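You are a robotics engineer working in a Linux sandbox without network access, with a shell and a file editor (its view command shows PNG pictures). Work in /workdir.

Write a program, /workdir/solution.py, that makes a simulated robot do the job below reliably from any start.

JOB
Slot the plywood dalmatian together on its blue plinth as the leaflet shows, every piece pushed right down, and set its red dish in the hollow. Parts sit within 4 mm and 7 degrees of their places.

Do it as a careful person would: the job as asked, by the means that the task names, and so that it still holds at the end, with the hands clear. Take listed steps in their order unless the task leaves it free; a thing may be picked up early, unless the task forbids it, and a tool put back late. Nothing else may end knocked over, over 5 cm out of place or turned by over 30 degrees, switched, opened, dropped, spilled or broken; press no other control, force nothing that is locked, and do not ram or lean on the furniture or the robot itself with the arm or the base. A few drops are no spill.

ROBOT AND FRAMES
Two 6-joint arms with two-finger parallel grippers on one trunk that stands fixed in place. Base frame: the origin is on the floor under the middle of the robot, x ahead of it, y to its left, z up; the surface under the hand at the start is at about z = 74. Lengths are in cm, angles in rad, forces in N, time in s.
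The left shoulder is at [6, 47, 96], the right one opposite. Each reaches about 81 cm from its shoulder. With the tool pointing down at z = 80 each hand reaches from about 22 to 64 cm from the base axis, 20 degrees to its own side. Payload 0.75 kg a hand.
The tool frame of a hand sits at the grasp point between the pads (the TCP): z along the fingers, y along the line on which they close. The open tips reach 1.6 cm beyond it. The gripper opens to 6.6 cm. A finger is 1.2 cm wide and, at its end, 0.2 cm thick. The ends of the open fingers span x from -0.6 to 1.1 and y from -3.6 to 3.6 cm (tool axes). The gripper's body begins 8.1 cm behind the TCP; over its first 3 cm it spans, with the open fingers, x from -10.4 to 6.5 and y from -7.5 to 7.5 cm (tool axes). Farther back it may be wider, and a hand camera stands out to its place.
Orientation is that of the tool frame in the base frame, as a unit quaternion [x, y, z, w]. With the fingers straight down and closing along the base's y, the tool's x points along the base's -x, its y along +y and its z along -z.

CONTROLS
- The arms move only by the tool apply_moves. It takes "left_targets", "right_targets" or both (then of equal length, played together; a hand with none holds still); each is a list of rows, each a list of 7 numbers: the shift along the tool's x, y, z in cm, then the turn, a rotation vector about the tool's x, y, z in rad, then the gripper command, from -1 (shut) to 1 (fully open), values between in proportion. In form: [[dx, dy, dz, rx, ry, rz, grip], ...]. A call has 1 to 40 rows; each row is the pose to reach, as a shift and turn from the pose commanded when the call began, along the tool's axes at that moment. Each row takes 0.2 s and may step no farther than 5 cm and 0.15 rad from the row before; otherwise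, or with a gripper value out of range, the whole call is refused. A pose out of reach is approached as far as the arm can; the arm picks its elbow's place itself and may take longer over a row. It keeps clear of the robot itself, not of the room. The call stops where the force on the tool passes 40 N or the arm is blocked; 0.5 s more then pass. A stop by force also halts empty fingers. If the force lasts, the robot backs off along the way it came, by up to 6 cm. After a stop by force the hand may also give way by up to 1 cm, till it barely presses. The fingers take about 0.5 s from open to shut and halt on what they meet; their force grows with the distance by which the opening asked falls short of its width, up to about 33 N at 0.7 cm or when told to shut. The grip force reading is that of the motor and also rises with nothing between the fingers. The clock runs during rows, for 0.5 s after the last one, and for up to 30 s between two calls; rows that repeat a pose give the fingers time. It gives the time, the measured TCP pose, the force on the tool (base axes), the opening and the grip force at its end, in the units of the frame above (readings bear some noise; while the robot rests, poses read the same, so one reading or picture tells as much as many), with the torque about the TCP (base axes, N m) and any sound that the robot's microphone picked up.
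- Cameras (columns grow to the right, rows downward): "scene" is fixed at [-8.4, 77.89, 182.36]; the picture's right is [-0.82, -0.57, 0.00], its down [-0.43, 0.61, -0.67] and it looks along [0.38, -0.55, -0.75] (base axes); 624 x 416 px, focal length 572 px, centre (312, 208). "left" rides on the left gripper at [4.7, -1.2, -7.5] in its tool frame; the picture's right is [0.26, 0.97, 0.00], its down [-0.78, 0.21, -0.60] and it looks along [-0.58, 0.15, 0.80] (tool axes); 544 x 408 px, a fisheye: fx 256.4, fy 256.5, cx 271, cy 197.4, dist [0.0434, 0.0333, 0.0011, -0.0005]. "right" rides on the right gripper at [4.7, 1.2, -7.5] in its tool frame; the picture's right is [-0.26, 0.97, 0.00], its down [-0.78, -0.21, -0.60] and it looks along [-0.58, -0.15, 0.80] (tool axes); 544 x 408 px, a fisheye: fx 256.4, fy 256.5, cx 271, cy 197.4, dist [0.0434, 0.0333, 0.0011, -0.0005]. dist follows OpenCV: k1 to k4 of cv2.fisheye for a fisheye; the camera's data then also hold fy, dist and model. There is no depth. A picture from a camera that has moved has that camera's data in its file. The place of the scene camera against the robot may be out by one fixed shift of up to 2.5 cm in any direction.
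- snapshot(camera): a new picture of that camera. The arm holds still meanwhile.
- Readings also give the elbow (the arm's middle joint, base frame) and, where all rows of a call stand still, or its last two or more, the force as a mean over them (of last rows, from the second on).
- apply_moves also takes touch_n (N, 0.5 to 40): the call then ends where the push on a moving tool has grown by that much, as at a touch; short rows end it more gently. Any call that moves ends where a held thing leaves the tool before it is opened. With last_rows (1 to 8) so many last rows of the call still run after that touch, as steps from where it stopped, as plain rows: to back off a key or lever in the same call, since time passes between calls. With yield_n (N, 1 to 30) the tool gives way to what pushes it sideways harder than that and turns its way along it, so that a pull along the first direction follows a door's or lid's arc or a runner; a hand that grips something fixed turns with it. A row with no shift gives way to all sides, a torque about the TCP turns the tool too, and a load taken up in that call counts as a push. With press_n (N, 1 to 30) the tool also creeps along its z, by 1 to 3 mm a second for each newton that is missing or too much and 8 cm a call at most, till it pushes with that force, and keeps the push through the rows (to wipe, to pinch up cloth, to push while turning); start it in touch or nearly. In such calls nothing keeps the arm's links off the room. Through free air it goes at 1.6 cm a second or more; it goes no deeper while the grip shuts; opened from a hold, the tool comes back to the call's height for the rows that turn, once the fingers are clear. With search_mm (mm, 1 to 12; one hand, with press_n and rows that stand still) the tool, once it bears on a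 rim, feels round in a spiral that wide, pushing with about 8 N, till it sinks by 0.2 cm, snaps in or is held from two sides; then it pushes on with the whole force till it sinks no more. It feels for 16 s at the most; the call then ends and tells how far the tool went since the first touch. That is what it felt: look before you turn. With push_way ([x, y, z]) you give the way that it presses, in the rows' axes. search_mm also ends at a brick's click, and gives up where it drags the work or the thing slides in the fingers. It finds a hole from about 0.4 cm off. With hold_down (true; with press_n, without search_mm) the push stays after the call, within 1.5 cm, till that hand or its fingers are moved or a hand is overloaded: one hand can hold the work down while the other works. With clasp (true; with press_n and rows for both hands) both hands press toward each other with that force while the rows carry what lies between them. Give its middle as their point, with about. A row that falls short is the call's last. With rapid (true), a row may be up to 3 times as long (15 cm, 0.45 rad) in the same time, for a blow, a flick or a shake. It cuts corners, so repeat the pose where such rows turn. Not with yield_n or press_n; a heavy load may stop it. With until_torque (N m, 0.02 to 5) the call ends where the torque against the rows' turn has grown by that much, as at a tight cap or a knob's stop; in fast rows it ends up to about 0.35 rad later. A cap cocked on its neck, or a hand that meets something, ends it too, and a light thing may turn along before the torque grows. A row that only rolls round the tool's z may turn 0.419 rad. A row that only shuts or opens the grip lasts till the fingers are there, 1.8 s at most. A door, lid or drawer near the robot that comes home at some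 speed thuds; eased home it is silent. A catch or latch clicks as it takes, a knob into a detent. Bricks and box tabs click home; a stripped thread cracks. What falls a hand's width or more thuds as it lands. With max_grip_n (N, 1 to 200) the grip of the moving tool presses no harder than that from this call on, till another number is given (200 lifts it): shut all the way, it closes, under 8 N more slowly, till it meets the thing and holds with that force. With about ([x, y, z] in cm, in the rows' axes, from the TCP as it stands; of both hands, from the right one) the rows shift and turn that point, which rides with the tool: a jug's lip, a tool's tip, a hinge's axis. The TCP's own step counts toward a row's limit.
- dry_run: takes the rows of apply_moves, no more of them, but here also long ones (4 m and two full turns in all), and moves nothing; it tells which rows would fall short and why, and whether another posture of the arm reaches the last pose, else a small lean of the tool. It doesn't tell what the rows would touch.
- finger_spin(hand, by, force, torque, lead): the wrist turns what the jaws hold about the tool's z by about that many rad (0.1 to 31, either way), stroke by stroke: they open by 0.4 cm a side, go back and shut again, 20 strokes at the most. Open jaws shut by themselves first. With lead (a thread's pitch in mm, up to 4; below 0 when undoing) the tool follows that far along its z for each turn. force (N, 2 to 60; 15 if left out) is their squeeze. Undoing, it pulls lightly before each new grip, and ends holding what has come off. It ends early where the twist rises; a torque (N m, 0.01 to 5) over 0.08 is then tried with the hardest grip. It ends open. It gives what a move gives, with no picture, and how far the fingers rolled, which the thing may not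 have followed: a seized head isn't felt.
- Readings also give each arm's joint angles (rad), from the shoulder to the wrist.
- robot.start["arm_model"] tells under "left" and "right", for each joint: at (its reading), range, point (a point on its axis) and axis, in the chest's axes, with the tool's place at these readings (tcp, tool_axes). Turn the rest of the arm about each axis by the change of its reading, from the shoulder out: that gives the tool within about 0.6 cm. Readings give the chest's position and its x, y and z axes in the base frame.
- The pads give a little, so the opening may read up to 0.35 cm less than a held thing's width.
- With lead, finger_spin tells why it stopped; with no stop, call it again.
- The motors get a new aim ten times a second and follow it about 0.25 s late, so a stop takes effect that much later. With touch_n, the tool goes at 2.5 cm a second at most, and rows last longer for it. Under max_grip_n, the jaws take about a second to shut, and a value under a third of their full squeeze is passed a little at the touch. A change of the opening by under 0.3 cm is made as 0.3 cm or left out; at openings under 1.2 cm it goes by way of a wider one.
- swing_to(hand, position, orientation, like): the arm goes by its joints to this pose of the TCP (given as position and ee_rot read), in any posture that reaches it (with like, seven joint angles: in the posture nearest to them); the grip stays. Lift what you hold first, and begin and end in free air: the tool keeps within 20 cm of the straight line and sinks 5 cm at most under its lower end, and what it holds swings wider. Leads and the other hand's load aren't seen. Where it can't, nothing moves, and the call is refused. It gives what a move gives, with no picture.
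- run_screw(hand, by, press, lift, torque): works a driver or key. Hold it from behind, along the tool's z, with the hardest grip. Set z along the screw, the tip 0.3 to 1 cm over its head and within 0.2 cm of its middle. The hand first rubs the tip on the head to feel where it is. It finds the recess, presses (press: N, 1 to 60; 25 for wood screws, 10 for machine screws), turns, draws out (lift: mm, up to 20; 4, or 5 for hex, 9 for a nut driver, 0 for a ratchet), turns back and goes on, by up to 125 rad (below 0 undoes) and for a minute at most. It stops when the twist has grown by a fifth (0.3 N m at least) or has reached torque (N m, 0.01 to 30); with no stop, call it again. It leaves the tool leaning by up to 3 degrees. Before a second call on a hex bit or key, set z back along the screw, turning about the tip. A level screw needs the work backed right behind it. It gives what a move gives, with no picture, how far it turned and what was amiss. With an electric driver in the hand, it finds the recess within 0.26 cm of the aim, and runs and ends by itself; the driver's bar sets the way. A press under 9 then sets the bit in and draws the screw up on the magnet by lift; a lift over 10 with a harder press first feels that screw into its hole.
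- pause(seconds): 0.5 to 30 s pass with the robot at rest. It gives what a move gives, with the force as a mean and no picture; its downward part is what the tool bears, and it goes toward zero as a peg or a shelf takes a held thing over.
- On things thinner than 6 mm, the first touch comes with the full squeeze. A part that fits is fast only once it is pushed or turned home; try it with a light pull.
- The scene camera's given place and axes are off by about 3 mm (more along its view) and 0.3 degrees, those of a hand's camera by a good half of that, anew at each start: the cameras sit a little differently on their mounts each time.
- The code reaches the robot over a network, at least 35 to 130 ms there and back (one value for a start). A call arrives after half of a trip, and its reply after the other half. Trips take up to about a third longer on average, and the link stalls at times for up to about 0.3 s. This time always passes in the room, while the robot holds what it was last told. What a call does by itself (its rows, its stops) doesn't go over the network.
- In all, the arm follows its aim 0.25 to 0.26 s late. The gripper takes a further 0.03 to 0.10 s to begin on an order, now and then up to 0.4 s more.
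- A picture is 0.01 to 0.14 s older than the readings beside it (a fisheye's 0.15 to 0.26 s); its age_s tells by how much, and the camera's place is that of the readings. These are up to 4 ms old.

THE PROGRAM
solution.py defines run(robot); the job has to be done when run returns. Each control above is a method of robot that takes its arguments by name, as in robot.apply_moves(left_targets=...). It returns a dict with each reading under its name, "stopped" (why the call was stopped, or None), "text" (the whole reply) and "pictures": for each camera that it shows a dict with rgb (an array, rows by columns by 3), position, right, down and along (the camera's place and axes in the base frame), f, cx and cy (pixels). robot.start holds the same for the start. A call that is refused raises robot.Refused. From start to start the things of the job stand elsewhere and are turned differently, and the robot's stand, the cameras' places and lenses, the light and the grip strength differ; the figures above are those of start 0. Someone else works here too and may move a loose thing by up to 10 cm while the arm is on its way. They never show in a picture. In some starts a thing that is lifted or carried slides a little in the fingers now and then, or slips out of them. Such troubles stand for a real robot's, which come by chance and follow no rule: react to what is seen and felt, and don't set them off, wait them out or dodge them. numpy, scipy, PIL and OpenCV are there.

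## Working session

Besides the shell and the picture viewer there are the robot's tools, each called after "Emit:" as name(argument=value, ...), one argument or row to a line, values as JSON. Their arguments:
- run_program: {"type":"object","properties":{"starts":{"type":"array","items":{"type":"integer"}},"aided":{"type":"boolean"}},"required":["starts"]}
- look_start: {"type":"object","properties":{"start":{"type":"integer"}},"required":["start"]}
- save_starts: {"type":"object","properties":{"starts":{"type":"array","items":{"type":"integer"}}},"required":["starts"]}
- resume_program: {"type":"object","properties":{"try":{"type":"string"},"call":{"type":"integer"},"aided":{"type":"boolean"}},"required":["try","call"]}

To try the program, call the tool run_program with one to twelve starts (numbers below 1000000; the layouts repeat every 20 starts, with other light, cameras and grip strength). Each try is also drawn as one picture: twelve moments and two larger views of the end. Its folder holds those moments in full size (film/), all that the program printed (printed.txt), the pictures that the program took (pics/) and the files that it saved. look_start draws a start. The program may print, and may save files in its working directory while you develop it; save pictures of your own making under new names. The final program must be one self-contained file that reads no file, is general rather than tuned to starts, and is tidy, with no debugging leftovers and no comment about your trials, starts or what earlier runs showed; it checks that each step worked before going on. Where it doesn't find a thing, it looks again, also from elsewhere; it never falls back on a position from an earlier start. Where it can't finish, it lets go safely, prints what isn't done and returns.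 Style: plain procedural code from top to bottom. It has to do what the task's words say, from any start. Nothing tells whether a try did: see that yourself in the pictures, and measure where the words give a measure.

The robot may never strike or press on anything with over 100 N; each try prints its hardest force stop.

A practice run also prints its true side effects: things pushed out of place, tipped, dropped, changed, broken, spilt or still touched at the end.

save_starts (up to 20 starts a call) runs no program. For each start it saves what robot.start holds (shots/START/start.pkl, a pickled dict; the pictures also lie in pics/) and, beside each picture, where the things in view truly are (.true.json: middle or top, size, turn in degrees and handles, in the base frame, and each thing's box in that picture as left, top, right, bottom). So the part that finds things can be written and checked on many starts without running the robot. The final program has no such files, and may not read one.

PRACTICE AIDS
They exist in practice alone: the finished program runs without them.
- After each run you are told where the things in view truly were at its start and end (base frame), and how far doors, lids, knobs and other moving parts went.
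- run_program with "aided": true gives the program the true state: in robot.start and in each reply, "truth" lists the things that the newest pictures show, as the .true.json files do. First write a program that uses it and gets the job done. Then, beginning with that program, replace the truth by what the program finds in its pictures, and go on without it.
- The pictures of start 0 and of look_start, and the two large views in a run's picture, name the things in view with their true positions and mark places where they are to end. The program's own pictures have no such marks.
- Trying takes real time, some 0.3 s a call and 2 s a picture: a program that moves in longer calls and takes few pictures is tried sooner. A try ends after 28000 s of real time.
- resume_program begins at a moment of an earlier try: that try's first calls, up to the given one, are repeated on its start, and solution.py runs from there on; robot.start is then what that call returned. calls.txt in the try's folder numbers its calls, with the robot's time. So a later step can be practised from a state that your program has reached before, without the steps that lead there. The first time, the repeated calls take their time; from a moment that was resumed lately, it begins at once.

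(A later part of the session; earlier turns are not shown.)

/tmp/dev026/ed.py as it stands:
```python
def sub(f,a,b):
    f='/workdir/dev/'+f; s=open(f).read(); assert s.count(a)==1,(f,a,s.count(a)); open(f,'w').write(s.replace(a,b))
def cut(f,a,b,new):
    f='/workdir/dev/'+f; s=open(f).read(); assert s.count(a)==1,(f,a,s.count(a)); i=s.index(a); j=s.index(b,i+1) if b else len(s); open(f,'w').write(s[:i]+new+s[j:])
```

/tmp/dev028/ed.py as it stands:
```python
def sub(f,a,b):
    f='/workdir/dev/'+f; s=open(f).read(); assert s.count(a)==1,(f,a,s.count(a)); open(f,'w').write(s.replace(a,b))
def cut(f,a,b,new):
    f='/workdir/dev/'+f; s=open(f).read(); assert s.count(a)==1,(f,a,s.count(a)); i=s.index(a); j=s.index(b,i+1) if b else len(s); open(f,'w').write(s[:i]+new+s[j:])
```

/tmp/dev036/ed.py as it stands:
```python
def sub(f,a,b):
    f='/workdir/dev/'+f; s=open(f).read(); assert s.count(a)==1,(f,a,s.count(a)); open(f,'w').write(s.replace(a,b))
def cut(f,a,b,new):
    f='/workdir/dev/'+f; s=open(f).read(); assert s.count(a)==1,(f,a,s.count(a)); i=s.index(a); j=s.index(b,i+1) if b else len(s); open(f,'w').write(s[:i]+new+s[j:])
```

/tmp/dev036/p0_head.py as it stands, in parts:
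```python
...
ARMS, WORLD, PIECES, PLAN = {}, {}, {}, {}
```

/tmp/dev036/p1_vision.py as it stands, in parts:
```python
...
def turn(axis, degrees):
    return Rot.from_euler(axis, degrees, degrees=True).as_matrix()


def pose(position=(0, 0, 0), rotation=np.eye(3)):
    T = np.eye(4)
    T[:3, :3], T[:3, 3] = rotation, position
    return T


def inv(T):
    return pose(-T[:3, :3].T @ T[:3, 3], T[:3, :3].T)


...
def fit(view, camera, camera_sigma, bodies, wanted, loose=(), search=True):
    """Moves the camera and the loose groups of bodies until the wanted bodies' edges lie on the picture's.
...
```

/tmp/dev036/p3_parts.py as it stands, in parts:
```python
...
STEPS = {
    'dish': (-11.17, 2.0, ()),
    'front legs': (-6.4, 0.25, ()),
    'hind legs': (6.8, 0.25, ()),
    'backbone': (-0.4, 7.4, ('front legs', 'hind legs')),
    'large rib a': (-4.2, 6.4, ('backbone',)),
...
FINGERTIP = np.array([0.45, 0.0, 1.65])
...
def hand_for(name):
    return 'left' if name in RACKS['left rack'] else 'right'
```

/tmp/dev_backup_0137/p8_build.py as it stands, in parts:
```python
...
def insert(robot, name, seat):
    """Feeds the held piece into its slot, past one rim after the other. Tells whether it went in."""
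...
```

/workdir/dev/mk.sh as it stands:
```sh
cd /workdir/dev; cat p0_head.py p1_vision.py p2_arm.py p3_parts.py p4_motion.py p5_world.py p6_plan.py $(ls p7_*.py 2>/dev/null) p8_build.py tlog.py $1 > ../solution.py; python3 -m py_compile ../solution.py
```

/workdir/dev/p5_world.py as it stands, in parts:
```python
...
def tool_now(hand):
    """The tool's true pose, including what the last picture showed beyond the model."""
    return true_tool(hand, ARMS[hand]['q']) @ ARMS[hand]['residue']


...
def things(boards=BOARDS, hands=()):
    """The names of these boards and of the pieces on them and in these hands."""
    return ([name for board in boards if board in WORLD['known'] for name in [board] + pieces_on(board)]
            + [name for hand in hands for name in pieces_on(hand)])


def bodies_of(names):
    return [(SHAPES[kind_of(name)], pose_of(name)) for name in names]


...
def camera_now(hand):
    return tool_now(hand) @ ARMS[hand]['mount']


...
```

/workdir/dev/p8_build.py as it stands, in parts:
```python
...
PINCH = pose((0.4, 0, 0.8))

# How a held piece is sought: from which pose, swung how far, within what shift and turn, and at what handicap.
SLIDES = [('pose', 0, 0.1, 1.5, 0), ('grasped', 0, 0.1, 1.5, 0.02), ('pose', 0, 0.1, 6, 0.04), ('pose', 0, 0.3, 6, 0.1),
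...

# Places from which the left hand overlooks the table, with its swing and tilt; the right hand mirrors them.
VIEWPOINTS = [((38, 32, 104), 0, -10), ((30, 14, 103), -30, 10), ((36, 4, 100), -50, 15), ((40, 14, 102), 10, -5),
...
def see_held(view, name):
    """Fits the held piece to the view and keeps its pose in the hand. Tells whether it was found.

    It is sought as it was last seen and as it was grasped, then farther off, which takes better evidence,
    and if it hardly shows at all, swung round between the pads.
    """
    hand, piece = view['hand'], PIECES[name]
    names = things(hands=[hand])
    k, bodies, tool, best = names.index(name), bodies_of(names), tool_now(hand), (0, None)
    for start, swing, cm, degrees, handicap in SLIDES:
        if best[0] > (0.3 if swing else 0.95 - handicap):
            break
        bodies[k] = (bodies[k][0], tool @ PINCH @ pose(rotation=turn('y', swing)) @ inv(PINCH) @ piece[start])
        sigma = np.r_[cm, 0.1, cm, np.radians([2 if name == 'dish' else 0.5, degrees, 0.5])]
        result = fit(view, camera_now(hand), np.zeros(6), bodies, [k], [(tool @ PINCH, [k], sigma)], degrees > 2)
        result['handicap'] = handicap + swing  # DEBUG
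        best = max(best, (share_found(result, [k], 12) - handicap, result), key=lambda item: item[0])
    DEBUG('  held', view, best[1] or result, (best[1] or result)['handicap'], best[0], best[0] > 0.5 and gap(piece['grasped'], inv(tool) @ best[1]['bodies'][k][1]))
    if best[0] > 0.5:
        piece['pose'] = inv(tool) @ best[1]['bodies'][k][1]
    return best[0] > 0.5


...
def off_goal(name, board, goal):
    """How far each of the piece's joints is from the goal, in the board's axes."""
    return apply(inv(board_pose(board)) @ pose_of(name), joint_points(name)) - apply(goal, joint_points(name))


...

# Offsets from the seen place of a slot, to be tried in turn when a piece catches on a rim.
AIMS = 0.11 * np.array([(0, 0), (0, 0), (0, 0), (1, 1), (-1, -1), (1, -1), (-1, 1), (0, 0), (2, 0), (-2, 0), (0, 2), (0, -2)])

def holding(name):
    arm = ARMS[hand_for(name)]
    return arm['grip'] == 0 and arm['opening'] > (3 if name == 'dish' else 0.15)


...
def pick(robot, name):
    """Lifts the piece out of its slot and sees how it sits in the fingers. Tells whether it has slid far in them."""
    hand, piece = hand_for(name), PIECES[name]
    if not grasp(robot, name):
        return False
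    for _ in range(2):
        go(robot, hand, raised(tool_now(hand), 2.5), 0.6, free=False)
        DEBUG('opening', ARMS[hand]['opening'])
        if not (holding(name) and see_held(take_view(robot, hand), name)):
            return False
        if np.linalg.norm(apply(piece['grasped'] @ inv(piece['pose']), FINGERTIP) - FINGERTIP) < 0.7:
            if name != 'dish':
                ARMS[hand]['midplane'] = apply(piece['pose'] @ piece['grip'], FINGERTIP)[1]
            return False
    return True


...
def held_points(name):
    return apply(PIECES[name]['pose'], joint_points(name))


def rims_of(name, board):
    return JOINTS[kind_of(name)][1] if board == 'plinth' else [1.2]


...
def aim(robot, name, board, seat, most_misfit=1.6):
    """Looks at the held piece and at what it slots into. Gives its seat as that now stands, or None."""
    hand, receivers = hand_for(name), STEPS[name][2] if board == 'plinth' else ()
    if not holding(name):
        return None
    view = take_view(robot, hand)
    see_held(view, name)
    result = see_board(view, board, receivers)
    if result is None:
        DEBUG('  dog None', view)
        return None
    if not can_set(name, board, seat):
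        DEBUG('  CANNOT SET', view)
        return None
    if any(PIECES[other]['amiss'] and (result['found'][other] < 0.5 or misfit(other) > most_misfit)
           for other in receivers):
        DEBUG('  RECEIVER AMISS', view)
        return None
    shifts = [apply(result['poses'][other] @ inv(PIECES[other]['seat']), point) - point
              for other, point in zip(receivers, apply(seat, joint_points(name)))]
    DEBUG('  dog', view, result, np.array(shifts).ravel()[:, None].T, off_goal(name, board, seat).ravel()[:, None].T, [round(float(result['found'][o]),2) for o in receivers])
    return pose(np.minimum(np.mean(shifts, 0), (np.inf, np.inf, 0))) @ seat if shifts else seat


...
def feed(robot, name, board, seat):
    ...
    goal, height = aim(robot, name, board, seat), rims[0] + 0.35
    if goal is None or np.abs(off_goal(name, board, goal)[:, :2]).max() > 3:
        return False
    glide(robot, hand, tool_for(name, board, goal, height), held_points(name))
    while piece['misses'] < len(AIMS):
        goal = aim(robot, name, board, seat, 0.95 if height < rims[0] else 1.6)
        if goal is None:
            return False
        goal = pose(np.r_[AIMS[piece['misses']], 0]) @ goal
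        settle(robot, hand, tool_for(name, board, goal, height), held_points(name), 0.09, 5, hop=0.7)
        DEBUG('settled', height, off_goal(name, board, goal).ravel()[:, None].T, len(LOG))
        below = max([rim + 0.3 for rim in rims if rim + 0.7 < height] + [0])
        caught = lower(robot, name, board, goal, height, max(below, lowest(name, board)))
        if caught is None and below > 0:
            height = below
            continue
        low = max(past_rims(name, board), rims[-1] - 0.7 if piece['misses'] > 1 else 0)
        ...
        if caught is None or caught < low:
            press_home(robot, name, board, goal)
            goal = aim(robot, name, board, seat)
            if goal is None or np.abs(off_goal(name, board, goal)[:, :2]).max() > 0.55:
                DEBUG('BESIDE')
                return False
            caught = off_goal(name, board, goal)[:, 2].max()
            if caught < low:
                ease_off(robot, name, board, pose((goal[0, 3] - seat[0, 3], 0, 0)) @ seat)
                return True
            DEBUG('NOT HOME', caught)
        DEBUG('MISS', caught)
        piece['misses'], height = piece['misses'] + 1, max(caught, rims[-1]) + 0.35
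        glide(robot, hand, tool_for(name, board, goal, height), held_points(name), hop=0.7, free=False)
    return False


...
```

```bash
cd /workdir/dev; cat p0_head.py p3_parts.py; cat p7_push.py
```

```text
import cv2
import numpy as np
from scipy import ndimage, sparse
from scipy.spatial.transform import Rotation as Rot

TABLE_Z = 74.0
EDGE_NOISE = 1.2
BLOOM = 0.45
HANDS = ('left', 'right')
ARMS, WORLD, PIECES, PLAN = {}, {}, {}, {}



# ---------------------------------------------------------------- the kit

def pairs(text):
    return [tuple(float(x) for x in pair.split(',')) for pair in text.split()]


def mirrored(text):
    """A symmetric outline from its right half."""
    half = pairs(text)
    return half + [(-u, v) for u, v in reversed(half) if u > 0]


def slot(u, mouth, floor):
    """A chamfered slot in an outline that runs anticlockwise."""
    s = np.sign(floor - mouth)
    return [(u - 0.36 * s, mouth), (u - 0.215 * s, mouth + 0.28 * s), (u - 0.215 * s, floor),
            (u + 0.215 * s, floor), (u + 0.215 * s, mouth + 0.28 * s), (u + 0.36 * s, mouth)]


def spots(text, colour='spot'):
    """Ellipses, each given by its middle, its two radii and the angle of the first."""
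    return [(circle(0, 0, 1) * (a, b) @ turn('z', angle)[:2, :2].T + (u, v), colour)
            for u, v, a, b, angle in pairs(text)]


def plywood(outline, face='white', marks=()):
    return make_shape(outline, 0.4, face, 'cut', marks)


def dish_shape():
    """A round slab with the rim drawn on it, over a slightly wider foot."""
    top = make_shape(circle(0, 0, 2.15, 32), 2.4, 'dish rim', 'dish', [(circle(0, 0, 1.85, 32), 'dish')], faces=1)
    foot = make_shape(circle(0, 0, 2.28, 32), 0.8, 'dish', 'dish', faces=1)
    return dict(top, feet=[(foot, -0.8)], points=np.r_[top['points'], foot['points'] - (0, 0, 1.6)],
                ways=np.r_[top['ways'], foot['ways']])


SHAPES = {
    'front legs': plywood(mirrored(
        '.95,6.75 1.12,6.65 1.2,6.45 1.2,2.25 .96,1.97 .9,1.83 .9,1.15 1.25,1.15 1.25,.31 1.45,0 2.44,0 2.65,.31 '
        '2.65,1.15 3,1.15 3,1.75 2.86,2.04 2.6,2.28 2.6,7.5 2.7,8 2.7,9.62 2.64,10 2.37,10.5 1.96,10.81 1.41,10.95 '
        '.36,10.95 .215,10.67 .215,9.15'),
        marks=spots('1.9,3.57,.28,.34,166 -1.89,5.15,.33,.39,12 1.69,7.75,.33,.39,122 -1.5,9.13,.42,.49,105')),
    'hind legs': plywood(mirrored(
        '.41,6.75 .61,6.56 .77,5.94 1.06,5.38 1.34,5.09 1.7,4.78 1.7,2.3 1.4,2.01 1.3,1.85 1.3,1.15 1.7,1.15 1.7,.31 '
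        '1.9,0 2.9,0 3.1,.31 3.1,1.15 3.5,1.15 3.5,1.74 3.42,1.97 3.28,2.11 2.9,2.3 2.9,5.63 3.06,6.07 3.22,6.73 '
        '3.29,7.57 3.23,8.38 3.02,9.14 2.71,9.73 2.21,10.19 2.09,10.47 1.95,10.66 1.66,10.87 1.31,10.95 .36,10.95 '
        '.215,10.67 .215,9.15'),
        marks=spots('-2.29,3.75,.29,.34,101 2,6.75,.42,.49,9 -2,8.13,.5,.59,170 1.4,9.54,.33,.39,51')),
    'backbone': plywood(
        pairs('-11,6.4 -10.62,2.37 -9.45,0') + slot(-6, 0, 2) + slot(7.2, 0, 2) + pairs('10.8,0 10.98,2.85 10.78,3')
        + slot(9.4, 3, 1.6) + pairs('7.87,3 7.6,3.9 7.4,4')
        + [p for u in (5, 2.8, 0.6, -1.6, -3.8) for p in slot(u, 4, 2)] + pairs('-5.8,4 -6.54,6.2 -6.7,6.4')
        + slot(-8.4, 6.4, 5),
        marks=spots('-.54,1,.41,.49,63 3.86,1,.41,.49,175 8.35,1.22,.33,.38,129 -4.92,1.2,.41,.49,131 '
                    '-9.21,2,.5,.59,42 1.66,2.6,.33,.39,29 -2.73,2.8,.33,.39,99 6.06,2.82,.33,.39,138 '
                    '-7.42,4.4,.41,.49,97')),
    'large rib': plywood(mirrored(
        '.215,3 .215,.28 .36,0 1.19,0 1.63,.07 2.05,.24 2.35,.46 2.69,.9 2.86,1.35 2.9,1.66 2.9,4.2 2.86,4.63 '
        '2.68,5.14 2.4,5.49 2.05,5.77 1.61,5.95 1.21,6'),
        marks=spots('-1.49,1.61,.33,.39,106 1.8,2.41,.5,.59,144 -.2,4,.25,.29,45 -1.7,4.2,.55,.64,58 1.2,5,.38,.44,7')),
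    'small rib': plywood(mirrored(
        '.215,1.8 .215,.28 .36,0 1.2,.02 1.56,.15 1.74,.29 1.99,.62 2.1,1 2.1,3.3 2.04,3.68 1.81,4.06 1.46,4.31 '
        '1.15,4.4'),
        marks=spots('-1.2,1.41,.37,.44,175 1.09,3.01,.46,.54,164 -.8,3.6,.25,.29,89')),
    'collar': plywood(mirrored(
        '.215,1.2 .215,.28 .36,0 1.2,0 1.78,.17 2,.4 2.17,.72 2.3,1.2 2.3,3.93 2.15,4.49 1.98,4.75 1.71,4.96 1.3,5.1 '
        '.36,5.1 .215,4.82 .215,3.9'), 'red', spots('1.4,2.58,.3,.3,0 -1.4,2.58,.3,.3,0', 'stud')),
    'rump': plywood(mirrored(
        '.215,1.8 .215,.28 .36,0 1.72,0 2.19,.16 2.46,.42 2.59,.74 2.59,2.47 2.47,2.94 1.56,5.08 1.34,5.33 1.07,5.46 '
        '.73,5.5 .36,5.5 .215,5.22 .215,4.4'),
        marks=spots('1.59,1.02,.29,.34,99 -1.4,2.01,.5,.59,128 1.19,3.21,.33,.39,6')),
    'tail': plywood(
        pairs('-1.55,.15 -1.43,0') + slot(-0.47, 0, 1.25)
        + pairs('.95,0 1.09,.1 1.09,2 1.33,2.73 1.48,3.27 1.55,3.98 1.54,4.44 1.39,5.19 1.17,5.69 .77,6.38 .45,6.6 '
                '.24,6.59 .06,6.48 .02,6.27 .33,5.73 .52,5.25 .59,4.68 .5,3.98 .39,3.6 .15,3.1 -.31,2.5 -.63,2.2 '
                '-.93,2.01 -1.49,1.96 -1.55,1.78'),
        marks=spots('.63,3,.34,.4,73 1.04,4.58,.26,.3,166 .45,6.15,.42,.42,0')),
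    'head': plywood(
        pairs('-3.83,4.43 -3.9,4.06 -3.89,3.27 -3.77,2.92 -3.51,2.66 -3.28,2.56 -2.9,2.53 -.95,2.53 -.62,2.32 -.49,2 '
              '-.49,0') + slot(1.92, 0, 1.4)
        + pairs('3.52,0 3.52,3.11 3.59,3.41 3.79,3.77 3.9,4.48 3.78,5.11 3.42,5.74 2.88,6.21 2.18,6.52')
        + slot(1.53, 6.58, 5) + pairs('.5,6.51 -.2,6.2 -.66,5.83 -1.12,5.14 -1.31,4.94 -1.51,4.85')
        + slot(-2.27, 4.84, 4.34) + pairs('-3.21,4.84 -3.46,4.78 -3.69,4.62'),
        marks=spots('1.01,1.64,.42,.5,20 -.88,3.34,.21,.25,120 2.92,3.63,.42,.5,97 -3.6,4.26,.45,.5,153 .03,5.03,.32,.32,0')),
    'bone': plywood(mirrored(
        '.215,1.4 .215,1 .36,.75 1.6,.75 1.65,.3 1.9,.06 2.25,0 2.6,.1 2.9,.4 3,.78 2.9,1.15 2.7,1.45 2.9,1.75 3,2.12 '
        '2.9,2.5 2.6,2.8 2.25,2.9 1.9,2.84 1.65,2.6 1.6,2.15'), 'tan'),
    'ears': plywood(mirrored(
        '.215,1.95 .215,1.07 .36,.8 1.26,.8 1.4,.67 1.68,.26 2,.02 2.6,0 2.79,.11 3,.43 3.13,.87 3.19,1.43 3.13,2.11 '
        '2.98,2.77 2.65,3.49 2.35,3.85 2.06,4.06 1.7,4.1 1.43,4.04 1.14,4.1'), 'black'),
    'dish': dish_shape(),
    'plinth': make_shape(
        rectangle(0, 0, 30, 13), 2.8, 'blue', 'blue side',
        [(rectangle(u, side * v, 0.68, 1.68), 'blue slot') for u, v in ((-6.4, 1.95), (6.8, 2.4)) for side in (1, -1)]
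        + [(circle(-11.17, -3.29, 2.35, 32), 'hollow')], 0.3),
    'rack': make_shape(rectangle(0, 0, 24, 21), 2.4, 'wood', 'wood side', step=0.3)}

UPRIGHT = turn('x', 90)

# Each rack's pieces, with their places (u, v) on it.
RACKS = {
    'left rack': {'hind legs': (-7.2, 8.25), 'front legs': (1.0, 8.25), 'rump': (8.2, 8.25),
                  'large rib a': (-7.15, 0.75), 'small rib a': (0.85, 0.75), 'large rib b': (8.1, 0.75),
                  'ears': (-7.2, -6.75), 'large rib c': (1.05, -6.75), 'small rib b': (8.2, -6.75)},
    'right rack': {'backbone': (0.0, 8.25), 'head': (-6.2, 0.75), 'tail': (2.2, 0.75), 'collar': (8.45, 0.75),
                   'bone': (-6.25, -6.75), 'dish': (5.0, -5.8)}}


def kind_of(name):
    return name[:-2] if 'rib' in name else name.split()[-1] if 'rack' in name else name


def racked(rack, name):
    """A piece's pose on its rack."""
    u, v = RACKS[rack][name]
    return pose((u, v, 1.2)) if name == 'dish' else pose((u, v, 0), UPRIGHT)


# The leaflet's steps. For each piece: its place (u, z) on the plinth and the pieces that it slots into.
STEPS = {
    'dish': (-11.17, 2.0, ()),
    'front legs': (-6.4, 0.25, ()),
    'hind legs': (6.8, 0.25, ()),
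    'backbone': (-0.4, 7.4, ('front legs', 'hind legs')),
    'large rib a': (-4.2, 6.4, ('backbone',)),
    'large rib b': (-2.0, 6.4, ('backbone',)),
    'large rib c': (0.2, 6.4, ('backbone',)),
    'small rib a': (2.4, 7.6, ('backbone',)),
    'small rib b': (4.6, 7.6, ('backbone',)),
    'collar': (-8.8, 11.2, ('backbone',)),
    'rump': (9.0, 7.2, ('backbone',)),
    'tail': (9.47, 10.35, ('rump',)),
    'head': (-10.72, 13.7, ('collar',)),
    'bone': (-12.99, 16.64, ('head',)),
    'ears': (-9.19, 16.75, ('head',))}

# For each kind of piece: the points (u, v) that have to meet their slots, and the heights above its place at
# which it can catch on a rim: first where the two slots' mouths meet, then where a mouth meets a slot's floor.
JOINTS = {
    'dish': ([(2, 0), (0, 2), (-2, 0), (0, -2)], [0.6]), 'front legs': ([(-1.95, 0), (1.95, 0)], [1.15]),
    'hind legs': ([(-2.4, 0), (2.4, 0)], [1.15]), 'backbone': ([(-6, 2), (7.2, 2)], [3.8, 2.0]),
    'large rib': ([(0, 3)], [5.0, 3.0, 2.0]), 'small rib': ([(0, 1.8)], [3.8, 2.0]),
    'collar': ([(0, 1.2)], [2.6, 1.4]), 'rump': ([(0, 1.8)], [3.2, 1.8]), 'tail': ([(-0.47, 1.25)], [2.35, 1.25]),
    'head': ([(1.92, 1.4)], [2.6, 1.4]), 'bone': ([(0, 1.4)], [1.15, 0.65]), 'ears': ([(0, 1.95)], [2.73, 1.58])}
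LENGTHWISE = ('backbone', 'tail', 'head')
HOLLOW_V = -3.29

# Where the fingertips go on each kind of piece: (u, v, the way along u that the wrist leans).
GRIPS = {
    'front legs': [(0.3, 7.8, 1)], 'hind legs': [(0.3, 7.8, 1)], 'large rib': [(1.45, 4.05, 1)],
    'small rib': [(1.35, 2.6, 1)], 'collar': [(1.1, 2.7, 1)], 'rump': [(1.0, 3.1, 1)], 'ears': [(1.5, 2.1, 1)],
    'bone': [(2.0, 1.75, 1)], 'head': [(1.5, 3.7, -1), (2.1, 3.7, 1)], 'tail': [(1.2, 3.3, -1), (0.5, 3.3, 1)],
    'backbone': [(0.2, 1.9, -1), (-2.0, 1.9, -1), (-6.9, 4.0, -1), (-1.2, 1.9, 1), (3.2, 1.9, 1), (5.5, 1.9, 1)]}

# The head's slots for the bone and the ears, and the grips that stay free once those are in.
HEAD_SLOTS = np.array([(-2.27, 4.34, 0), (1.53, 5.0, 0)])
LATE_GRIPS = {'head': [(2.9, 4.4, 1), (0.2, 4.2, -1)]}
FINGERTIP = np.array([0.45, 0.0, 1.65])


def seated(name, way=1):
    """A piece's pose on the plinth; a piece that stands across the dog may face either way."""
    u, z = STEPS[name][:2]
    if name == 'dish':
        return pose((u, HOLLOW_V, z), turn('z', way))
    return pose((u, 0, z), UPRIGHT if name in LENGTHWISE else turn('z', 90 * way) @ UPRIGHT)


def joint_points(name):
    return np.array([(u, v, 0) for u, v in JOINTS[kind_of(name)][0]])


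def joint_frame(name):
    return pose(joint_points(name).mean(0))


def hand_for(name):
    return 'left' if name in RACKS['left rack'] else 'right'


# ---------------------------------------------------------------- sliding the plinth within reach of both arms

PLACE_LOW, PLACE_STEP, PLACE_COUNT = np.array([14, -20, 0]), np.array([1, 1, np.pi / 36]), (54, 52, 72)
SPACE_LOW, SPACE_COUNT = np.array([-15, -55, TABLE_Z]), (120, 125, 30)
HEADINGS = 24
OVERHANG = 4.5
PUSH_HEIGHT = 1.5
STAND_OFF = 1.0
NOWHERE = (150, 0, 0)
RACK_BLOCKS = np.concatenate([BLOCK[rack] for rack in RACKS])

# Where the shut fingertips may push on the plinth's sides: u, v and the outward bearing.
CONTACTS = ([(u, 6.5 * s, 90 * s) for u in (-13.3, -10, -7, -4.5, -2, 0, 2, 4.5, 7, 10, 13.3) for s in (1, -1)]
            + [(15 * s, v, 90 - 90 * s) for v in (-5.2, -2.6, 0, 2.6, 5.2) for s in (1, -1)])


def stance_for(out, along, roll=0):
    """The shut tool against a side that faces +x, its wrist leaning outward and along the side by these slopes."""
    T = leaning((0, 0, 0), bearing_of((out, along)), np.degrees(np.arctan(np.hypot(out, along))))
    T = T @ pose(rotation=turn('z', roll)) @ pose(-FINGERTIP)
    hull = apply(T, np.r_[FINGER_HULLS[0], FINGER_HULLS[0] * (1, -1, 1)])
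    points = np.linspace(hull[:, None], hull[None], 50).reshape(-1, 3)
    return pose((-points[points[:, 2] < 2.8 - PUSH_HEIGHT, 0].min(), 0, 0)) @ T


# In the awkward stances a finger's slanted flank bears on the plinth's top edge and presses the plinth down.
GOOD_STANCES = ([stance_for(*slopes) for slopes in [(0.45, 0), (0.45, 0.5), (0.45, -0.5), (0.25, 0), (0.75, 0),
                                                    (0.4, 0.25), (0.4, -0.25), (0.45, 0.75), (0.45, -0.75)]]
                + [stance_for(out, 0, roll) for out in (0.45, 0.3) for roll in (60, -60, 110, -110)])
STANCES = GOOD_STANCES + [stance_for(out, side * along) for out, along in [
    (-0.01, 0), (0.2, 0.35), (0.25, 0.8), (0, 0.5), (-0.2, 0), (-0.2, 0.4), (-0.4, 0), (-0.4, 0.4)]
    for side in (1, -1)[:1 + (along > 0)]]
PUSHERS = [(hand, stance) for stance in STANCES for hand in HANDS]


# The stages of the work: the last piece on the plinth in each, and the cost of a push then.
STAGES = {'dish': 8.0, 'tail': 15.0, 'ears': 60.0}


def stage_before(name):
    order = list(STEPS)
    return 'dish' if name == 'dish' else 'tail' if order.index(name) <= order.index('head') else 'ears'


def contact_pose(contact, off=0.0):
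    """The frame of a contact on the plinth's side, x outward."""
    u, v, bearing = contact
    return pose((u, v, PUSH_HEIGHT - 1.4), turn('z', bearing)) @ pose((off, 0, 0))


def slide_of(contact, length):
    """How the plinth moves (u, v, yaw) when it is pushed that far at this contact."""
    u, v, bearing = contact
    force = -turn('z', bearing)[:2, 0]
    angle = length * (0.089 if bearing % 180 else 0.07) * np.tanh((u * force[1] - v * force[0]) / 11)
    return np.r_[turn('z', np.degrees(angle / 2))[:2, :2] @ force * length * np.sinc(angle / 2 / np.pi), angle]


def shifted(places, slide):
    c, s = np.cos(places[..., 2]), np.sin(places[..., 2])
    return places + np.stack([c * slide[0] - s * slide[1], s * slide[0] + c * slide[1], 0 * c + slide[2]], -1)


def leeway(places):
    """How far the plinth at these places is from the racks, the leaflet, the robot and too much overhang."""
    x, y, yaw = places.T
    (a, b), (p, q) = SHAPES['plinth']['high'][:2], SHAPES['rack']['high'][:2]
    span = a * np.abs(np.cos(yaw)) + b * np.abs(np.sin(yaw))
    least = np.min([WORLD['back'] - x - span, x - WORLD['front'] - np.maximum(span - OVERHANG, 4), x - span - 15.5], 0)
    for rack in RACKS:
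        rx, ry, turned = WORLD['x'][BLOCK[rack]]
        c, s = np.abs(np.cos(yaw - turned)), np.abs(np.sin(yaw - turned))
        apart = [np.abs((x - rx) * np.cos(angle) + (y - ry) * np.sin(angle)) - width for angle, width in [
            (yaw, a + p * c + q * s), (yaw + np.pi / 2, b + p * s + q * c),
            (turned, p + a * c + b * s), (turned + np.pi / 2, q + a * s + b * c)]]
        least = np.minimum(least, np.max(apart, 0))
    return least


def pusher_map():
    """For each outward heading and place of the fingertips, a bit for each pusher that can stand there."""
    space = np.stack(np.indices(SPACE_COUNT), -1) + SPACE_LOW
    free = np.ones(SPACE_COUNT, bool)
    cells = np.round(cloud_of([(name, pose_of(name)) for name in things(RACKS)])[:-1] - SPACE_LOW).astype(int)
    free[tuple(np.clip(cells, 0, np.subtract(SPACE_COUNT, 1)).T)] = False
    clear = np.minimum(ndimage.distance_transform_edt(free), off_leaflet(space))
    nx, ny = SPACE_COUNT[0] - 40, SPACE_COUNT[1] - 40
    tips = space[20:-20, 20:-20, 0] + (0, 0, PUSH_HEIGHT)
    hull = np.concatenate([np.mgrid[[slice(a, b, 1j * (int((b - a) / 3) + 2)) for a, b in zip(*box)]].reshape(3, -1).T
                           for box in HAND_BOXES[:2] + FINGER_BOXES])
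    bits = np.zeros((HEADINGS, nx, ny), np.int64)
    for heading in range(HEADINGS):
        for k, stance in enumerate(STANCES):
            T = pose(rotation=turn('z', heading * 360 / HEADINGS)) @ stance
            cells = np.unique(np.round(apply(T, hull) + (20, 20, PUSH_HEIGHT)).astype(int), axis=0)
            roomy = np.min([clear[i:i + nx, j:j + ny, max(z, 0)] for i, j, z in cells], 0) > 1.2
            tools = np.tile(T, (roomy.sum(), 1, 1))
            tools[:, :3, 3] += tips[roomy]
            for hand in HANDS:
                bits[heading][roomy] |= (spare_reach(hand, tools) > 1.2) * (1 << 2 * k + HANDS.index(hand))
    return bits


def pushers_at(places, contact, off):
    bits = PLAN['bits']
    x, y, yaw = shifted(places, np.r_[contact_pose(contact, off)[:2, 3], np.radians(contact[2])]).T
    i, j = (np.clip(np.round(value - low - 20).astype(int), 0, n - 1)
            for value, low, n in zip((x, y), SPACE_LOW, bits.shape[1:]))
    return bits[np.round(yaw / (2 * np.pi) * HEADINGS).astype(int) % HEADINGS, i, j]


def clear_of_dog(stage):
    """For each contact, a bit for each pusher that comes down to it without touching the dog."""
    built = list(STEPS)[1:list(STEPS).index(stage) + 1]
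    dog = shadowed(cloud_of([(name, seated(name)) for name in built])[::2])
    return {contact: sum(3 << 2 * k for k, stance in enumerate(STANCES)
                         if distance(contact_pose(contact) @ stance, HAND_BOXES + FINGER_BOXES, dog) > 1.2)
            for contact in CONTACTS}


CLEAR_OF_DOG = {stage: clear_of_dog(stage) for stage in STAGES}


def strokes_from(places, stage, stride, least_leeway):
    """Every push from these places: the stroke, which places allow it, where it leads, its cost and its pushers."""
    at_first = leeway(places)
    for contact in CONTACTS:
        pushers = CLEAR_OF_DOG[stage][contact] & pushers_at(places, contact, STAND_OFF)
        k = np.nonzero(pushers)[0]
        pushers, before, cost = pushers[k], at_first[k], np.full(len(k), STAGES[stage])
        for length in np.arange(stride, 12.1, stride):
            after = shifted(places[k], slide_of(contact, length))
            pushers, spare = pushers & pushers_at(after, contact, 0), leeway(after)
            awkward = pushers % 4 ** len(GOOD_STANCES) == 0
            cost = cost + stride * (0.4 + 0.7 * awkward + 1.7 * np.maximum(0.8 + 0.1 * length - spare, 0) ** 2)
            good = (pushers > 0) & (spare > np.minimum(before - 0.1, least_leeway))
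            k, pushers, before, cost = k[good], pushers[good], spare[good], cost[good]
            yield (contact, length), k, after[good], cost, pushers


def blend(places):
    """The matrix that interpolates the plan's values to these places. The last value stands for blocked places."""
    at, numbers = (places - PLACE_LOW) / PLACE_STEP, PLAN['numbers']
    low = np.floor(at).astype(int)
    cells = np.array([numbers[np.ravel_multi_index((low + corner).T, PLACE_COUNT, mode=('clip', 'clip', 'wrap'))]
                      for corner in CORNERS]).T
    weights = np.array([np.abs(1 - corner - (at - low)).prod(1) for corner in CORNERS], np.float32).T * (cells >= 0)
    weights += 1e-5
    weights /= weights.sum(1, keepdims=True)
    return sparse.csr_matrix((weights.ravel(), cells.ravel() % (numbers.max() + 2), 8 * np.arange(len(places) + 1)),
                             (len(places), numbers.max() + 2))


def hardship(name, places):
    plinths, ways = flat_pose('plinth', places), PLAN['ways'][name]
    return 7 * np.min([strain(name, way, plinths, spare_room) for way in ways] + [np.full(len(places), 3e3)], 0)


def plan_pushes(names):
    """For each of these steps and each place of the plinth, the least cost of all pushes and steps from there on."""
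    places = np.indices(PLACE_COUNT).reshape(3, -1).T * PLACE_STEP + PLACE_LOW
    free = leeway(places) > 0
    places, numbers = np.r_[places[free], [NOWHERE]], np.where(free, np.cumsum(free) - 1, -1).astype(np.int32)
    PLAN.update(bits=pusher_map(), numbers=numbers, racks=WORLD['x'][RACK_BLOCKS], ways={}, before={}, after={},
                barred=[])
    value, stage = 3 * np.maximum(1 - leeway(places), 0) ** 2, None
    for name in reversed(names):
        if stage_before(name) != stage:
            stage = stage_before(name)
            edges = [(k, blend(after), cost) for _, k, after, cost, _ in strokes_from(places, stage, 1.5, 0) if len(k)]
        PLAN['ways'][name], PLAN['after'][name] = ways_to_place(name)[::17 if name == 'dish' else 1], value
        value = value + hardship(name, places)
        for _ in range(12):
            previous = value.copy()
            for k, leads, cost in edges:
                value[k] = np.minimum(value[k], cost + leads @ value)
            if (previous - value).max() < 2:
                break
        PLAN['before'][name] = value
    for axis in (1, 2):
        PLAN['bits'] |= np.roll(PLAN['bits'], 1, axis) | np.roll(PLAN['bits'], -1, axis)


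def stroke_path(place, stroke, stance):
    """The tool's poses for a push: above its start, at its start, along it, drawn back, and above its end."""
    contact, length = stroke
    steps = round(length + 10 * abs(slide_of(*stroke)[2]))
    plinths = [flat_pose('plinth', shifted(place, slide_of(contact, s))) for s in np.linspace(0, length, steps + 1)]
    first, last = (plinths[k] @ contact_pose(contact, STAND_OFF) @ stance for k in (0, -1))
    return [raised(first, 3.5), first] + [T @ contact_pose(contact) @ stance for T in plinths] + [last, raised(last, 3)]


def next_push(name, last_hand):
    """The hand, stroke and stance of the best push before this step, or None if the plinth is best left alone."""
    places, value = WORLD['x'][None, BLOCK['plinth']], PLAN['before'][name]
    stay = hardship(name, places) + blend(places) @ PLAN['after'][name]
    options = []
    for stroke, k, after, cost, pushers in strokes_from(places, stage_before(name), 0.75, -0.5):
        if len(k):
            cost = cost + blend(after) @ value
            options += [(cost[0] + 2 * (hand != last_hand) + 0.1 * number, hand, stroke, stance)
                        for number, (hand, stance) in enumerate(PUSHERS) if pushers[0] >> number & 1 and cost < stay]
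    racks = cloud_of([(other, pose_of(other)) for other in things(RACKS)])
    dog = cloud_of([(other, pose_of(other)) for other in pieces_on('plinth')])
    for cost, hand, stroke, stance in sorted(options, key=lambda option: option[0]):
        path = stroke_path(places[0], stroke, stance)
        if ((hand, stroke[0]) not in PLAN['barred'] and spare_reach(hand, np.array(path)).min() > 0.5
                and all(arm_room(hand, T, racks, FINGER_BOXES) > 0.4 for T in path)
                and all(arm_room(hand, T, dog) > 0.7 for T in path[:3])):
            here = blend(places).indices
            value[here] = np.maximum(value[here], cost + 5)
            return hand, stroke, stance
    return None
```

```bash
cp -r /workdir/dev /tmp/dev037; cd /workdir/dev; cat > /tmp/e1.py <<'EOF'
import sys; sys.path.insert(0,'/workdir/dev')
from ed import *
cut('p8_build.py',"# How a held piece is sought:","# Places from which the left hand overlooks",
'''# How a held piece is sought: from which pose, sunk and swung how far, within what level shift, drop and turn,
# and at what handicap.
SLIDES = [('pose', 0, 0, 0.1, 0.1, 1.5, 0), ('grasped', 0, 0, 0.1, 0.1, 1.5, 0.02),
          ('grasped', 0.35, 0, 0.08, 0.2, 2, 0.03), ('grasped', 0.7, 0, 0.08, 0.2, 2, 0.04),
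          ('pose', 0, 0, 0.1, 0.1, 6, 0.08), ('pose', 0, 0, 0.15, 0.5, 6, 0.12), ('pose', 0, 0, 0.8, 0.8, 12, 0.18),
          ('grasped', 0, -40, 0.5, 0.5, 7.5, 0.18), ('grasped', 0, 40, 0.5, 0.5, 7.5, 0.18)]

''')
cut('p8_build.py',"    It is sought as it was last seen and as it was grasped,","        result['handicap']",
'''    It is sought as it was last seen and as it was grasped, then lower and farther off, which takes better evidence,
    and if it hardly shows at all, swung round between the pads.
    """
    hand, piece = view['hand'], PIECES[name]
    names = things(hands=[hand])
    k, bodies, tool, best = names.index(name), bodies_of(names), tool_now(hand), (0, None)
    level = tool @ PINCH @ pose(rotation=turn('y', np.degrees(np.arctan2(-tool[2, 0], -tool[2, 2]))))
    for start, sunk, swing, across, down, degrees, handicap in SLIDES:
        if best[0] > (0.3 if swing else 0.97 - handicap):
            break
        bodies[k] = (bodies[k][0], level @ pose((0, 0, sunk), turn('y', swing)) @ inv(level) @ tool @ piece[start])
        sigma = np.r_[across, 0.1, down, np.radians([2 if name == 'dish' else 0.5, degrees, 0.5])]
        result = fit(view, camera_now(hand), np.zeros(6), bodies, [k], [(level, [k], sigma)], degrees > 2)
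''')
cut('p8_build.py',"# Offsets from the seen place of a slot,","def holding(name)",
'''# Offsets from the seen place of a slot, along the piece and across it, to be tried in turn when it catches on a rim.
AIMS = [(0, 0), (0, 0), (-0.2, 0), (0.2, 0), (0, 0.13), (0, -0.13), (-0.38, 0), (0.38, 0),
        (-0.15, 0.2), (0.15, -0.2), (-0.15, -0.2), (0.15, 0.2)]


''')
sub('p8_build.py',"goal = pose(np.r_[AIMS[piece['misses']], 0]) @ goal","goal = pose(np.r_[(goal @ inv(piece['pose']))[:2, :2] @ AIMS[piece['misses']], 0]) @ goal")
sub('p8_build.py',"FINGERTIP) - FINGERTIP) < 0.7:","FINGERTIP) - FINGERTIP) < 0.85:")
EOF
python3 /tmp/e1.py; git -C /workdir status 2>/dev/null | head -1; grep -n "def ease_off" -A8 p8_build.py
```

```text
414:def ease_off(robot, name, board, goal):
415-    """Takes the load off the piece, so that neither it nor the hand springs aside when the fingers open."""
416-    hand, points = hand_for(name), held_points(name)
417-    eased = tool_for(name, board, goal, off_goal(name, board, goal)[:, 2].max() + 0.12)
418-    glide(robot, hand, eased, points, free=False)
419-    settle(robot, hand, eased, points, 0.1, 4, free=False)
420-    DEBUG('relaxed', off_goal(name, board, goal).ravel()[:, None].T, FORCE(hand))
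421-
422-
```

```bash
cd /workdir/dev; cat > /tmp/e2.py <<'EOF'
import sys; sys.path.insert(0,'/workdir/dev')
from ed import *
cut('p8_build.py',"def ease_off(","    eased = tool_for",
'''def ease_off(robot, name, board, seat, goal, rest):
    """Takes the load off the piece, so that neither it nor the hand springs aside when the fingers open.

    What it is slotted into goes back sideways from where it is now, the goal, to where it rested untouched.
    """
    hand, points = hand_for(name), held_points(name)
    aside = rest[1, 3] - seat[1, 3] + off_goal(name, board, goal)[:, 1].mean() if receivers_of(name, board) else 0
    goal = pose((goal[0, 3] - seat[0, 3], aside, 0)) @ seat
''')
sub('p8_build.py',"                ease_off(robot, name, board, pose((goal[0, 3] - seat[0, 3], 0, 0)) @ seat)","                ease_off(robot, name, board, seat, goal, rest)")
sub('p8_build.py',"""        goal = pose(np.r_[(goal @ inv""","""        if height > rims[0]:
            rest = goal
        goal = pose(np.r_[(goal @ inv""")
sub('p8_build.py',"hand, receivers = hand_for(name), STEPS[name][2] if board == 'plinth' else ()","hand, receivers = hand_for(name), receivers_of(name, board)")
sub('p8_build.py',"def rims_of(name, board):","""def receivers_of(name, board):
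    return STEPS[name][2] if board == 'plinth' else ()


def rims_of(name, board):""")
EOF
python3 /tmp/e2.py; cat p5_world.py
```

```text
# ---------------------------------------------------------------- where things are

# One Kalman filter holds each arm's joint and tool offsets and each board's x, y and yaw.
BLOCK = {'left': np.arange(0, 12), 'right': np.arange(12, 24), 'plinth': np.arange(24, 27),
         'left rack': np.arange(27, 30), 'right rack': np.arange(30, 33)}
BOARDS = ('plinth', 'left rack', 'right rack')
ARM_SIGMA = np.r_[0.02, 0.025, 0.035, 0.05, 0.05, 0.04, spread(0.4, 0.6)]
BODY_SWAY = np.r_[0.15, 0.04, 0.02, np.radians([0.3, 0.1, 0.2])]
MODEL_NOISE = spread(0.07, 0.15)


def start_world():
    WORLD.update(x=np.zeros(33), P=np.diag(np.r_[ARM_SIGMA, ARM_SIGMA, np.ones(9)] ** 2), known=set(),
                 front=0.0, back=np.inf, hand=None)
    PLAN.clear()
    PIECES.update({name: {'on': rack, 'pose': racked(rack, name), 'done': False, 'amiss': False, 'allowed': 0.6,
                          'tries': 0} for rack in RACKS for name in RACKS[rack]})
    for hand in HANDS:
        q = joints_for(hand, leaning((40, -15 * SENSE[hand], 85), 180, 0))
        update_world(lambda x: (true_tool(hand, q, x) - chain(hand, q)[0])[:3, 3], BLOCK[hand], np.eye(3) * 0.7 ** 2)


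def true_tool(hand, q, x=None):
    offsets = (WORLD['x'] if x is None else x)[BLOCK[hand]]
    return chain(hand, q + offsets[:6])[0] @ nudge(offsets[6:])


def tool_now(hand):
    """The tool's true pose, including what the last picture showed beyond the model."""
    return true_tool(hand, ARMS[hand]['q']) @ ARMS[hand]['residue']


def joints_to(hand, T):
    """The joint readings at which the tool truly has this pose."""
    offsets = WORLD['x'][BLOCK[hand]]
    return joints_for(hand, T @ inv(nudge(offsets[6:]) @ ARMS[hand]['residue'])) - offsets[:6]


def flat_pose(board, place):
    """The pose of a board that lies on the table at this place (x, y, yaw), or at these places."""
    x, y, yaw = np.moveaxis(place, -1, 0)
    T = np.zeros(x.shape + (4, 4)) + pose((0, 0, TABLE_Z + SHAPES[kind_of(board)]['high'][2]))
    T[..., 0, 3], T[..., 1, 3] = x, y
    T[..., 0, 0], T[..., 1, 1], T[..., 1, 0], T[..., 0, 1] = np.cos(yaw), np.cos(yaw), np.sin(yaw), -np.sin(yaw)
    return T


def board_pose(board, x=None):
    return flat_pose(board, (WORLD['x'] if x is None else x)[BLOCK[board]])


def pose_of(name):
    if name in BOARDS:
        return board_pose(name)
    on = PIECES[name]['on']
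    return (tool_now(on) if on in HANDS else board_pose(on) if on in BOARDS else np.eye(4)) @ PIECES[name]['pose']


def pieces_on(holder):
    return [name for name, piece in PIECES.items() if piece['on'] == holder]


def is_set(name):
    return PIECES[name]['on'] == 'plinth'


def things(boards=BOARDS, hands=()):
    """The names of these boards and of the pieces on them and in these hands."""
    return ([name for board in boards if board in WORLD['known'] for name in [board] + pieces_on(board)]
            + [name for hand in hands for name in pieces_on(hand)])


def bodies_of(names):
    return [(SHAPES[kind_of(name)], pose_of(name)) for name in names]


def slopes(function, x, columns):
    J = np.zeros((len(function(x)), len(x)))
    J[:, columns] = np.array([function(x + 1e-5 * np.eye(len(x))[k]) - function(x) for k in columns]).T / 1e-5
    return J


def update_world(error, columns, noise):
    """An iterated Kalman update toward error(x) = 0."""
    prior, P = WORLD['x'], WORLD['P']
    x = prior
    for _ in range(3):
        J = slopes(error, x, columns)
        S = J @ P @ J.T + noise
        news = -error(x) - J @ (prior - x)
        gain = P @ J.T @ np.linalg.inv(S)
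        x, before = prior + gain @ news, x
        if np.abs(x - before).max() < 2e-3:
            break
    WORLD.update(x=x, P=P - gain @ S @ gain.T)


def loosen(board, cm, degrees, at=None):
    """Adds doubt to a board's pose, and sets it if it is given."""
    k = BLOCK[board]
    WORLD['P'][k, k] += np.array([cm, cm, np.radians(degrees)]) ** 2
    if at is not None:
        WORLD['x'][k] = at


def take_view(robot, hand):
    arm = ARMS[hand]
    picture = robot.snapshot(camera=hand)['pictures'][hand]
    if 'mount' not in arm:
        arm['mount'] = inv(arm['read']) @ camera_pose(picture)
    return dict(make_view(picture, arm['mount'], arm['opening']), hand=hand, q=arm['q'])


def camera_now(hand):
    return tool_now(hand) @ ARMS[hand]['mount']


def share_found(result, members, least=25):
    return result['hits'][members].sum() / max(result['count'][members].sum(), least)


def with_load(name):
    """A piece and, if it stands on the backbone, all that is slotted into it and so leans with it."""
    if not is_set(name) or name == 'backbone' or not STEPS[name][2]:
        return [name]
    return [name] + [top for other in pieces_on('plinth') if name in STEPS[other][2] for top in with_load(other)]


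def loose_group(names, name, T, play):
    return T @ joint_frame(name), [names.index(other) for other in with_load(name)], play


def register(view, board, slack=None, camera=None):
    """Fits a board with its pieces to a view and learns from it. Gives the fit, or None if they aren't there.

    slack: for some pieces, how far each may be off its pose on the board. One piece may be missing altogether.
    """
    hand, names = view['hand'], things(hands=[view['hand']])
    wanted = [names.index(name) for name in things([board])]
    columns = np.r_[BLOCK[hand], BLOCK[board]]

    def tool_on_board(x):
        return inv(board_pose(board, x)) @ true_tool(hand, view['q'], x)

    expected = tool_on_board(WORLD['x'])
    J = slopes(lambda x: gap(expected, tool_on_board(x)), WORLD['x'], columns)
    sigma = 1.5 * np.sqrt(np.diag(J @ WORLD['P'] @ J.T)) + spread(0.2, 0.6)
    dog = [names.index(name) for name in pieces_on(board) if board == 'plinth' and STEPS[name][2]]
    loose = [(board_pose(board) @ pose((0, 0, 9)), dog, BODY_SWAY)] if dog else []
    loose += [loose_group(names, name, pose_of(name), slack[name]) for name in STEPS if name in (slack or ())]
    fits = []
    for search, wider in [(False, 1)] * int(camera is not None or sigma[:3].max() < 0.5) + [(True, 1), (True, 1.6)]:
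        result = fit(view, camera_now(hand) if camera is None else camera, sigma * wider, bodies_of(names), wanted,
                     loose, search)
        fits.append((2 * result['hits'].sum() - result['count'].sum() - 15 * wider, result))
        if share_found(result, wanted) > 0.7:
            break
    result = max(fits, key=lambda item: item[0])[1]
    worst = max(wanted[1:], key=lambda k: result['count'][k] - 2 * result['hits'][k], default=None)
    if max(share_found(result, wanted, 50), share_found(result, [k for k in wanted if k != worst], 100)) < 0.58:
        return None
    seen = inv(board_pose(board)) @ result['camera'] @ inv(ARMS[hand]['mount'])
    result.update(names=names, board=board_pose(board))
    update_world(lambda x: gap(seen, tool_on_board(x)), columns, result['doubt'][:6, :6] + np.diag(MODEL_NOISE ** 2))
    ARMS[hand]['residue'] = inv(tool_on_board(WORLD['x'])) @ seen
    return result


# ---------------------------------------------------------------- finding the boards

MAP_X, MAP_Y = np.arange(5, 90, 0.5), np.arange(-70, 70, 0.5)


def colour_masks(rgb):
    """Blue, wood, mat and red pixels, after taking out the colour cast that the mat shows.

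    Where a colour's strongest channel is overexposed, the other two have to tell it.
    """
    soft = cv2.GaussianBlur(rgb.astype(np.float32), (0, 0), 1.2)
    log, glaring = np.log(soft + 8), soft > 225
    warm, cool = log[..., 0] - log[..., 1], log[..., 2] - log[..., 1]
    pale_blue, pale_wood = glaring[..., 2] & (warm < -0.12), glaring[..., 0] & (cool < -0.2) & (cool > -0.5)
    mat = (warm < -0.17) & (cool < 0.08) & ~pale_blue
    if mat.sum() > 3000:
        warm = warm - np.clip(np.median(warm[mat]) + 0.4, -0.1, 0.1)
        cool = cool - np.clip(np.median(cool[mat]) + 0.15, -0.1, 0.1)
    return {'plinth': (cool - warm > 0.4) & (cool > 0.13) | pale_blue,
            'rack': (warm > 0.1) & (warm < 0.6) & (cool < -0.22) | pale_wood,
            'mat': (warm < -0.2) & (cool < 0.05) & ~pale_blue, 'dish': warm > 0.7}


def map_points(z):
    return np.stack(np.meshgrid(MAP_X, MAP_Y, z, indexing='ij'), -1)[:, :, 0]


def from_above(view, camera, image, z):
    """An image of the view laid on the level z; not a number where the view doesn't show it."""
    pixels = to_pixels(view['picture'], apply(inv(camera), map_points(z)))
    return np.where(read_at(view['free'].astype(np.float32), pixels) > 0.9,
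                    read_at(image.astype(np.float32), pixels), np.nan)


def likely_places(view, board):
    """Poses (x, y, yaw) of the board at the patch of its colour and size, each way round."""
    kind = kind_of(board)
    masks = colour_masks(view['picture']['rgb'])
    other = masks['mat'] | masks['rack' if kind == 'plinth' else 'plinth']
    evidence = from_above(view, camera_now(view['hand']), masks[kind] * 1.2 - other * 0.8 - 0.2, TABLE_Z + 2)
    evidence = np.nan_to_num(evidence).astype(np.float32)
    if kind == 'rack':
        evidence[:, MAP_Y * SENSE[board.split()[0]] > 12] = 0
    half = SHAPES[kind]['high'][:2]
    offsets = np.stack(np.mgrid[-42:43, -42:43], -1) * 0.5
    best = (0.35 * 16 * half.prod(), None)
    for yaw in np.arange(0, 180, 3):
        beyond = (np.abs(offsets @ turn('z', yaw)[:2, :2]) - half).max(-1)
        score = (cv2.filter2D(evidence, -1, (beyond < 0).astype(np.float32))
                 - cv2.filter2D(np.maximum(evidence, 0), -1, ((beyond > 0.8) & (beyond < 3)).astype(np.float32)))
        i, j = np.unravel_index(score.argmax(), score.shape)
        best = max(best, (score[i, j], (MAP_X[i], MAP_Y[j], yaw)), key=lambda item: item[0])
    if best[1] is None:
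        return []
    x, y, yaw = best[1]
    return [np.array([x, y, np.radians(yaw + extra)]) for extra in np.arange(0, 360, 180 if kind == 'plinth' else 90)]


def detect(view, board):
    """Looks for a board anywhere in the view. Tells whether it was found beyond doubt."""
    camera, tries = camera_now(view['hand']), []
    for place in likely_places(view, board):
        T = flat_pose(board, place)
        pixels = to_pixels(view['picture'], apply(inv(camera) @ T, OUTER_POINTS[kind_of(board)]))
        if read_at(view['free'].astype(np.float32), pixels[None]).mean() < 0.8:
            return False
        bodies = [(SHAPES[kind_of(board)], T)]
        bodies += [(SHAPES[kind_of(name)], T @ PIECES[name]['pose']) for name in pieces_on(board)]
        result = fit(dict(view, pivot=inv(camera) @ T), camera, spread(1.2, 3.5), bodies, range(len(bodies)))
        as_before = board in WORLD['known'] and np.cos(place[2] - WORLD['x'][BLOCK[board]][2]) > 0.75
        tries.append((2 * result['hits'].sum() - result['count'].sum() + 25 * as_before, place, result))
    tries.sort(key=lambda item: -item[0])
    if not tries:
        return False
    score, place, result = tries[0]
    if score < max(50, tries[1][0] + 20) or np.trace(result['doubt'][:3, :3]) > 0.7 ** 2:
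        return False
    before = WORLD['x'].copy(), WORLD['P'].copy(), set(WORLD['known'])
    loosen(board, 5, 12, place)
    WORLD['known'].add(board)
    if register(view, board, camera=result['camera']) is None:
        WORLD['x'], WORLD['P'], WORLD['known'] = before
        return False
    return True


def spot_dish(view):
    """Looks for the dish, level or leaning, at each red patch of the view and keeps how it stands.

    Tells whether it was found.
    """
    camera, best = camera_now(view['hand']), (0.55, None)
    others = bodies_of([name for name in things() if name != 'dish'])
    red = colour_masks(view['picture']['rgb'])['dish'] & view['free']
    sizes, middles = cv2.connectedComponentsWithStats(red.astype(np.uint8))[2:]
    rays = to_rays(view['picture'], middles[1:][sizes[1:, cv2.CC_STAT_AREA] > 200]) @ camera[:3, :3].T
    guesses = [(1.2, 0, 0), (3.8, 0, 0)] + [(z, way, 25) for z in (2.2, 4.5) for way in range(0, 360, 60)]
    for height, way, lean in guesses:
        for ray in rays[rays[:, 2] < -0.3]:
            T = pose(camera[:3, 3] + ray * (TABLE_Z + height - camera[2, 3]) / ray[2],
                     turn('z', way) @ turn('y', lean) @ turn('z', -way))
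            if best[0] > 0.75 or T[0, 3] > WORLD['back']:
                continue
            for cm, degrees in ((0.6, 5 + lean / 4), (0.3, 2 + lean / 6)):
                result = fit(view, camera, np.zeros(6), [(SHAPES['dish'], T)] + others, [0],
                             [(T, [0], spread(cm, (degrees, degrees, 0)))])
                T = result['bodies'][0][1]
            if share_found(result, [0], 40) > 0.4: DEBUG('   dish?', view, height, way, lean, share_found(result, [0], 40), result, T[:3, 3], T[:2, 2])
            best = max(best, (share_found(result, [0], 40) - lean / 500, T), key=lambda item: item[0])
    if best[1] is not None:
        PIECES['dish'].update(on='table', pose=best[1])
    return best[1] is not None


def find_table_ends(views):
    """The table's front edge and the leaflet's foot are where the mat between the racks begins and ends."""
    middle = np.mean([board_pose(rack)[:2, 3] for rack in RACKS], 0)
    lane = np.abs(MAP_Y - middle[1]) < 12
    points = map_points(TABLE_Z)[:, lane]
    seen, mat = np.zeros((2, len(MAP_X)))
    for view in views:
        camera = true_tool(view['hand'], view['q']) @ ARMS[view['hand']]['mount']
        laid = from_above(view, camera, colour_masks(view['picture']['rgb'])['mat'], TABLE_Z)[:, lane]
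        hidden = cast(camera[:3, 3], unit(points - camera[:3, 3]).reshape(-1, 3), bodies_of(things()))[2] >= 0
        laid[hidden.reshape(laid.shape)] = np.nan
        seen, mat = seen + np.isfinite(laid).sum(1), mat + np.nansum(laid, 1)
    score = np.r_[0, np.cumsum(2 * mat / (seen + 5) - 0.9 * seen / (seen + 5) - 0.1)]
    k = np.searchsorted(MAP_X, middle[0])
    WORLD['front'], WORLD['back'] = MAP_X[score[:k].argmin()], MAP_X[k + score[k:].argmax() - 1]
```

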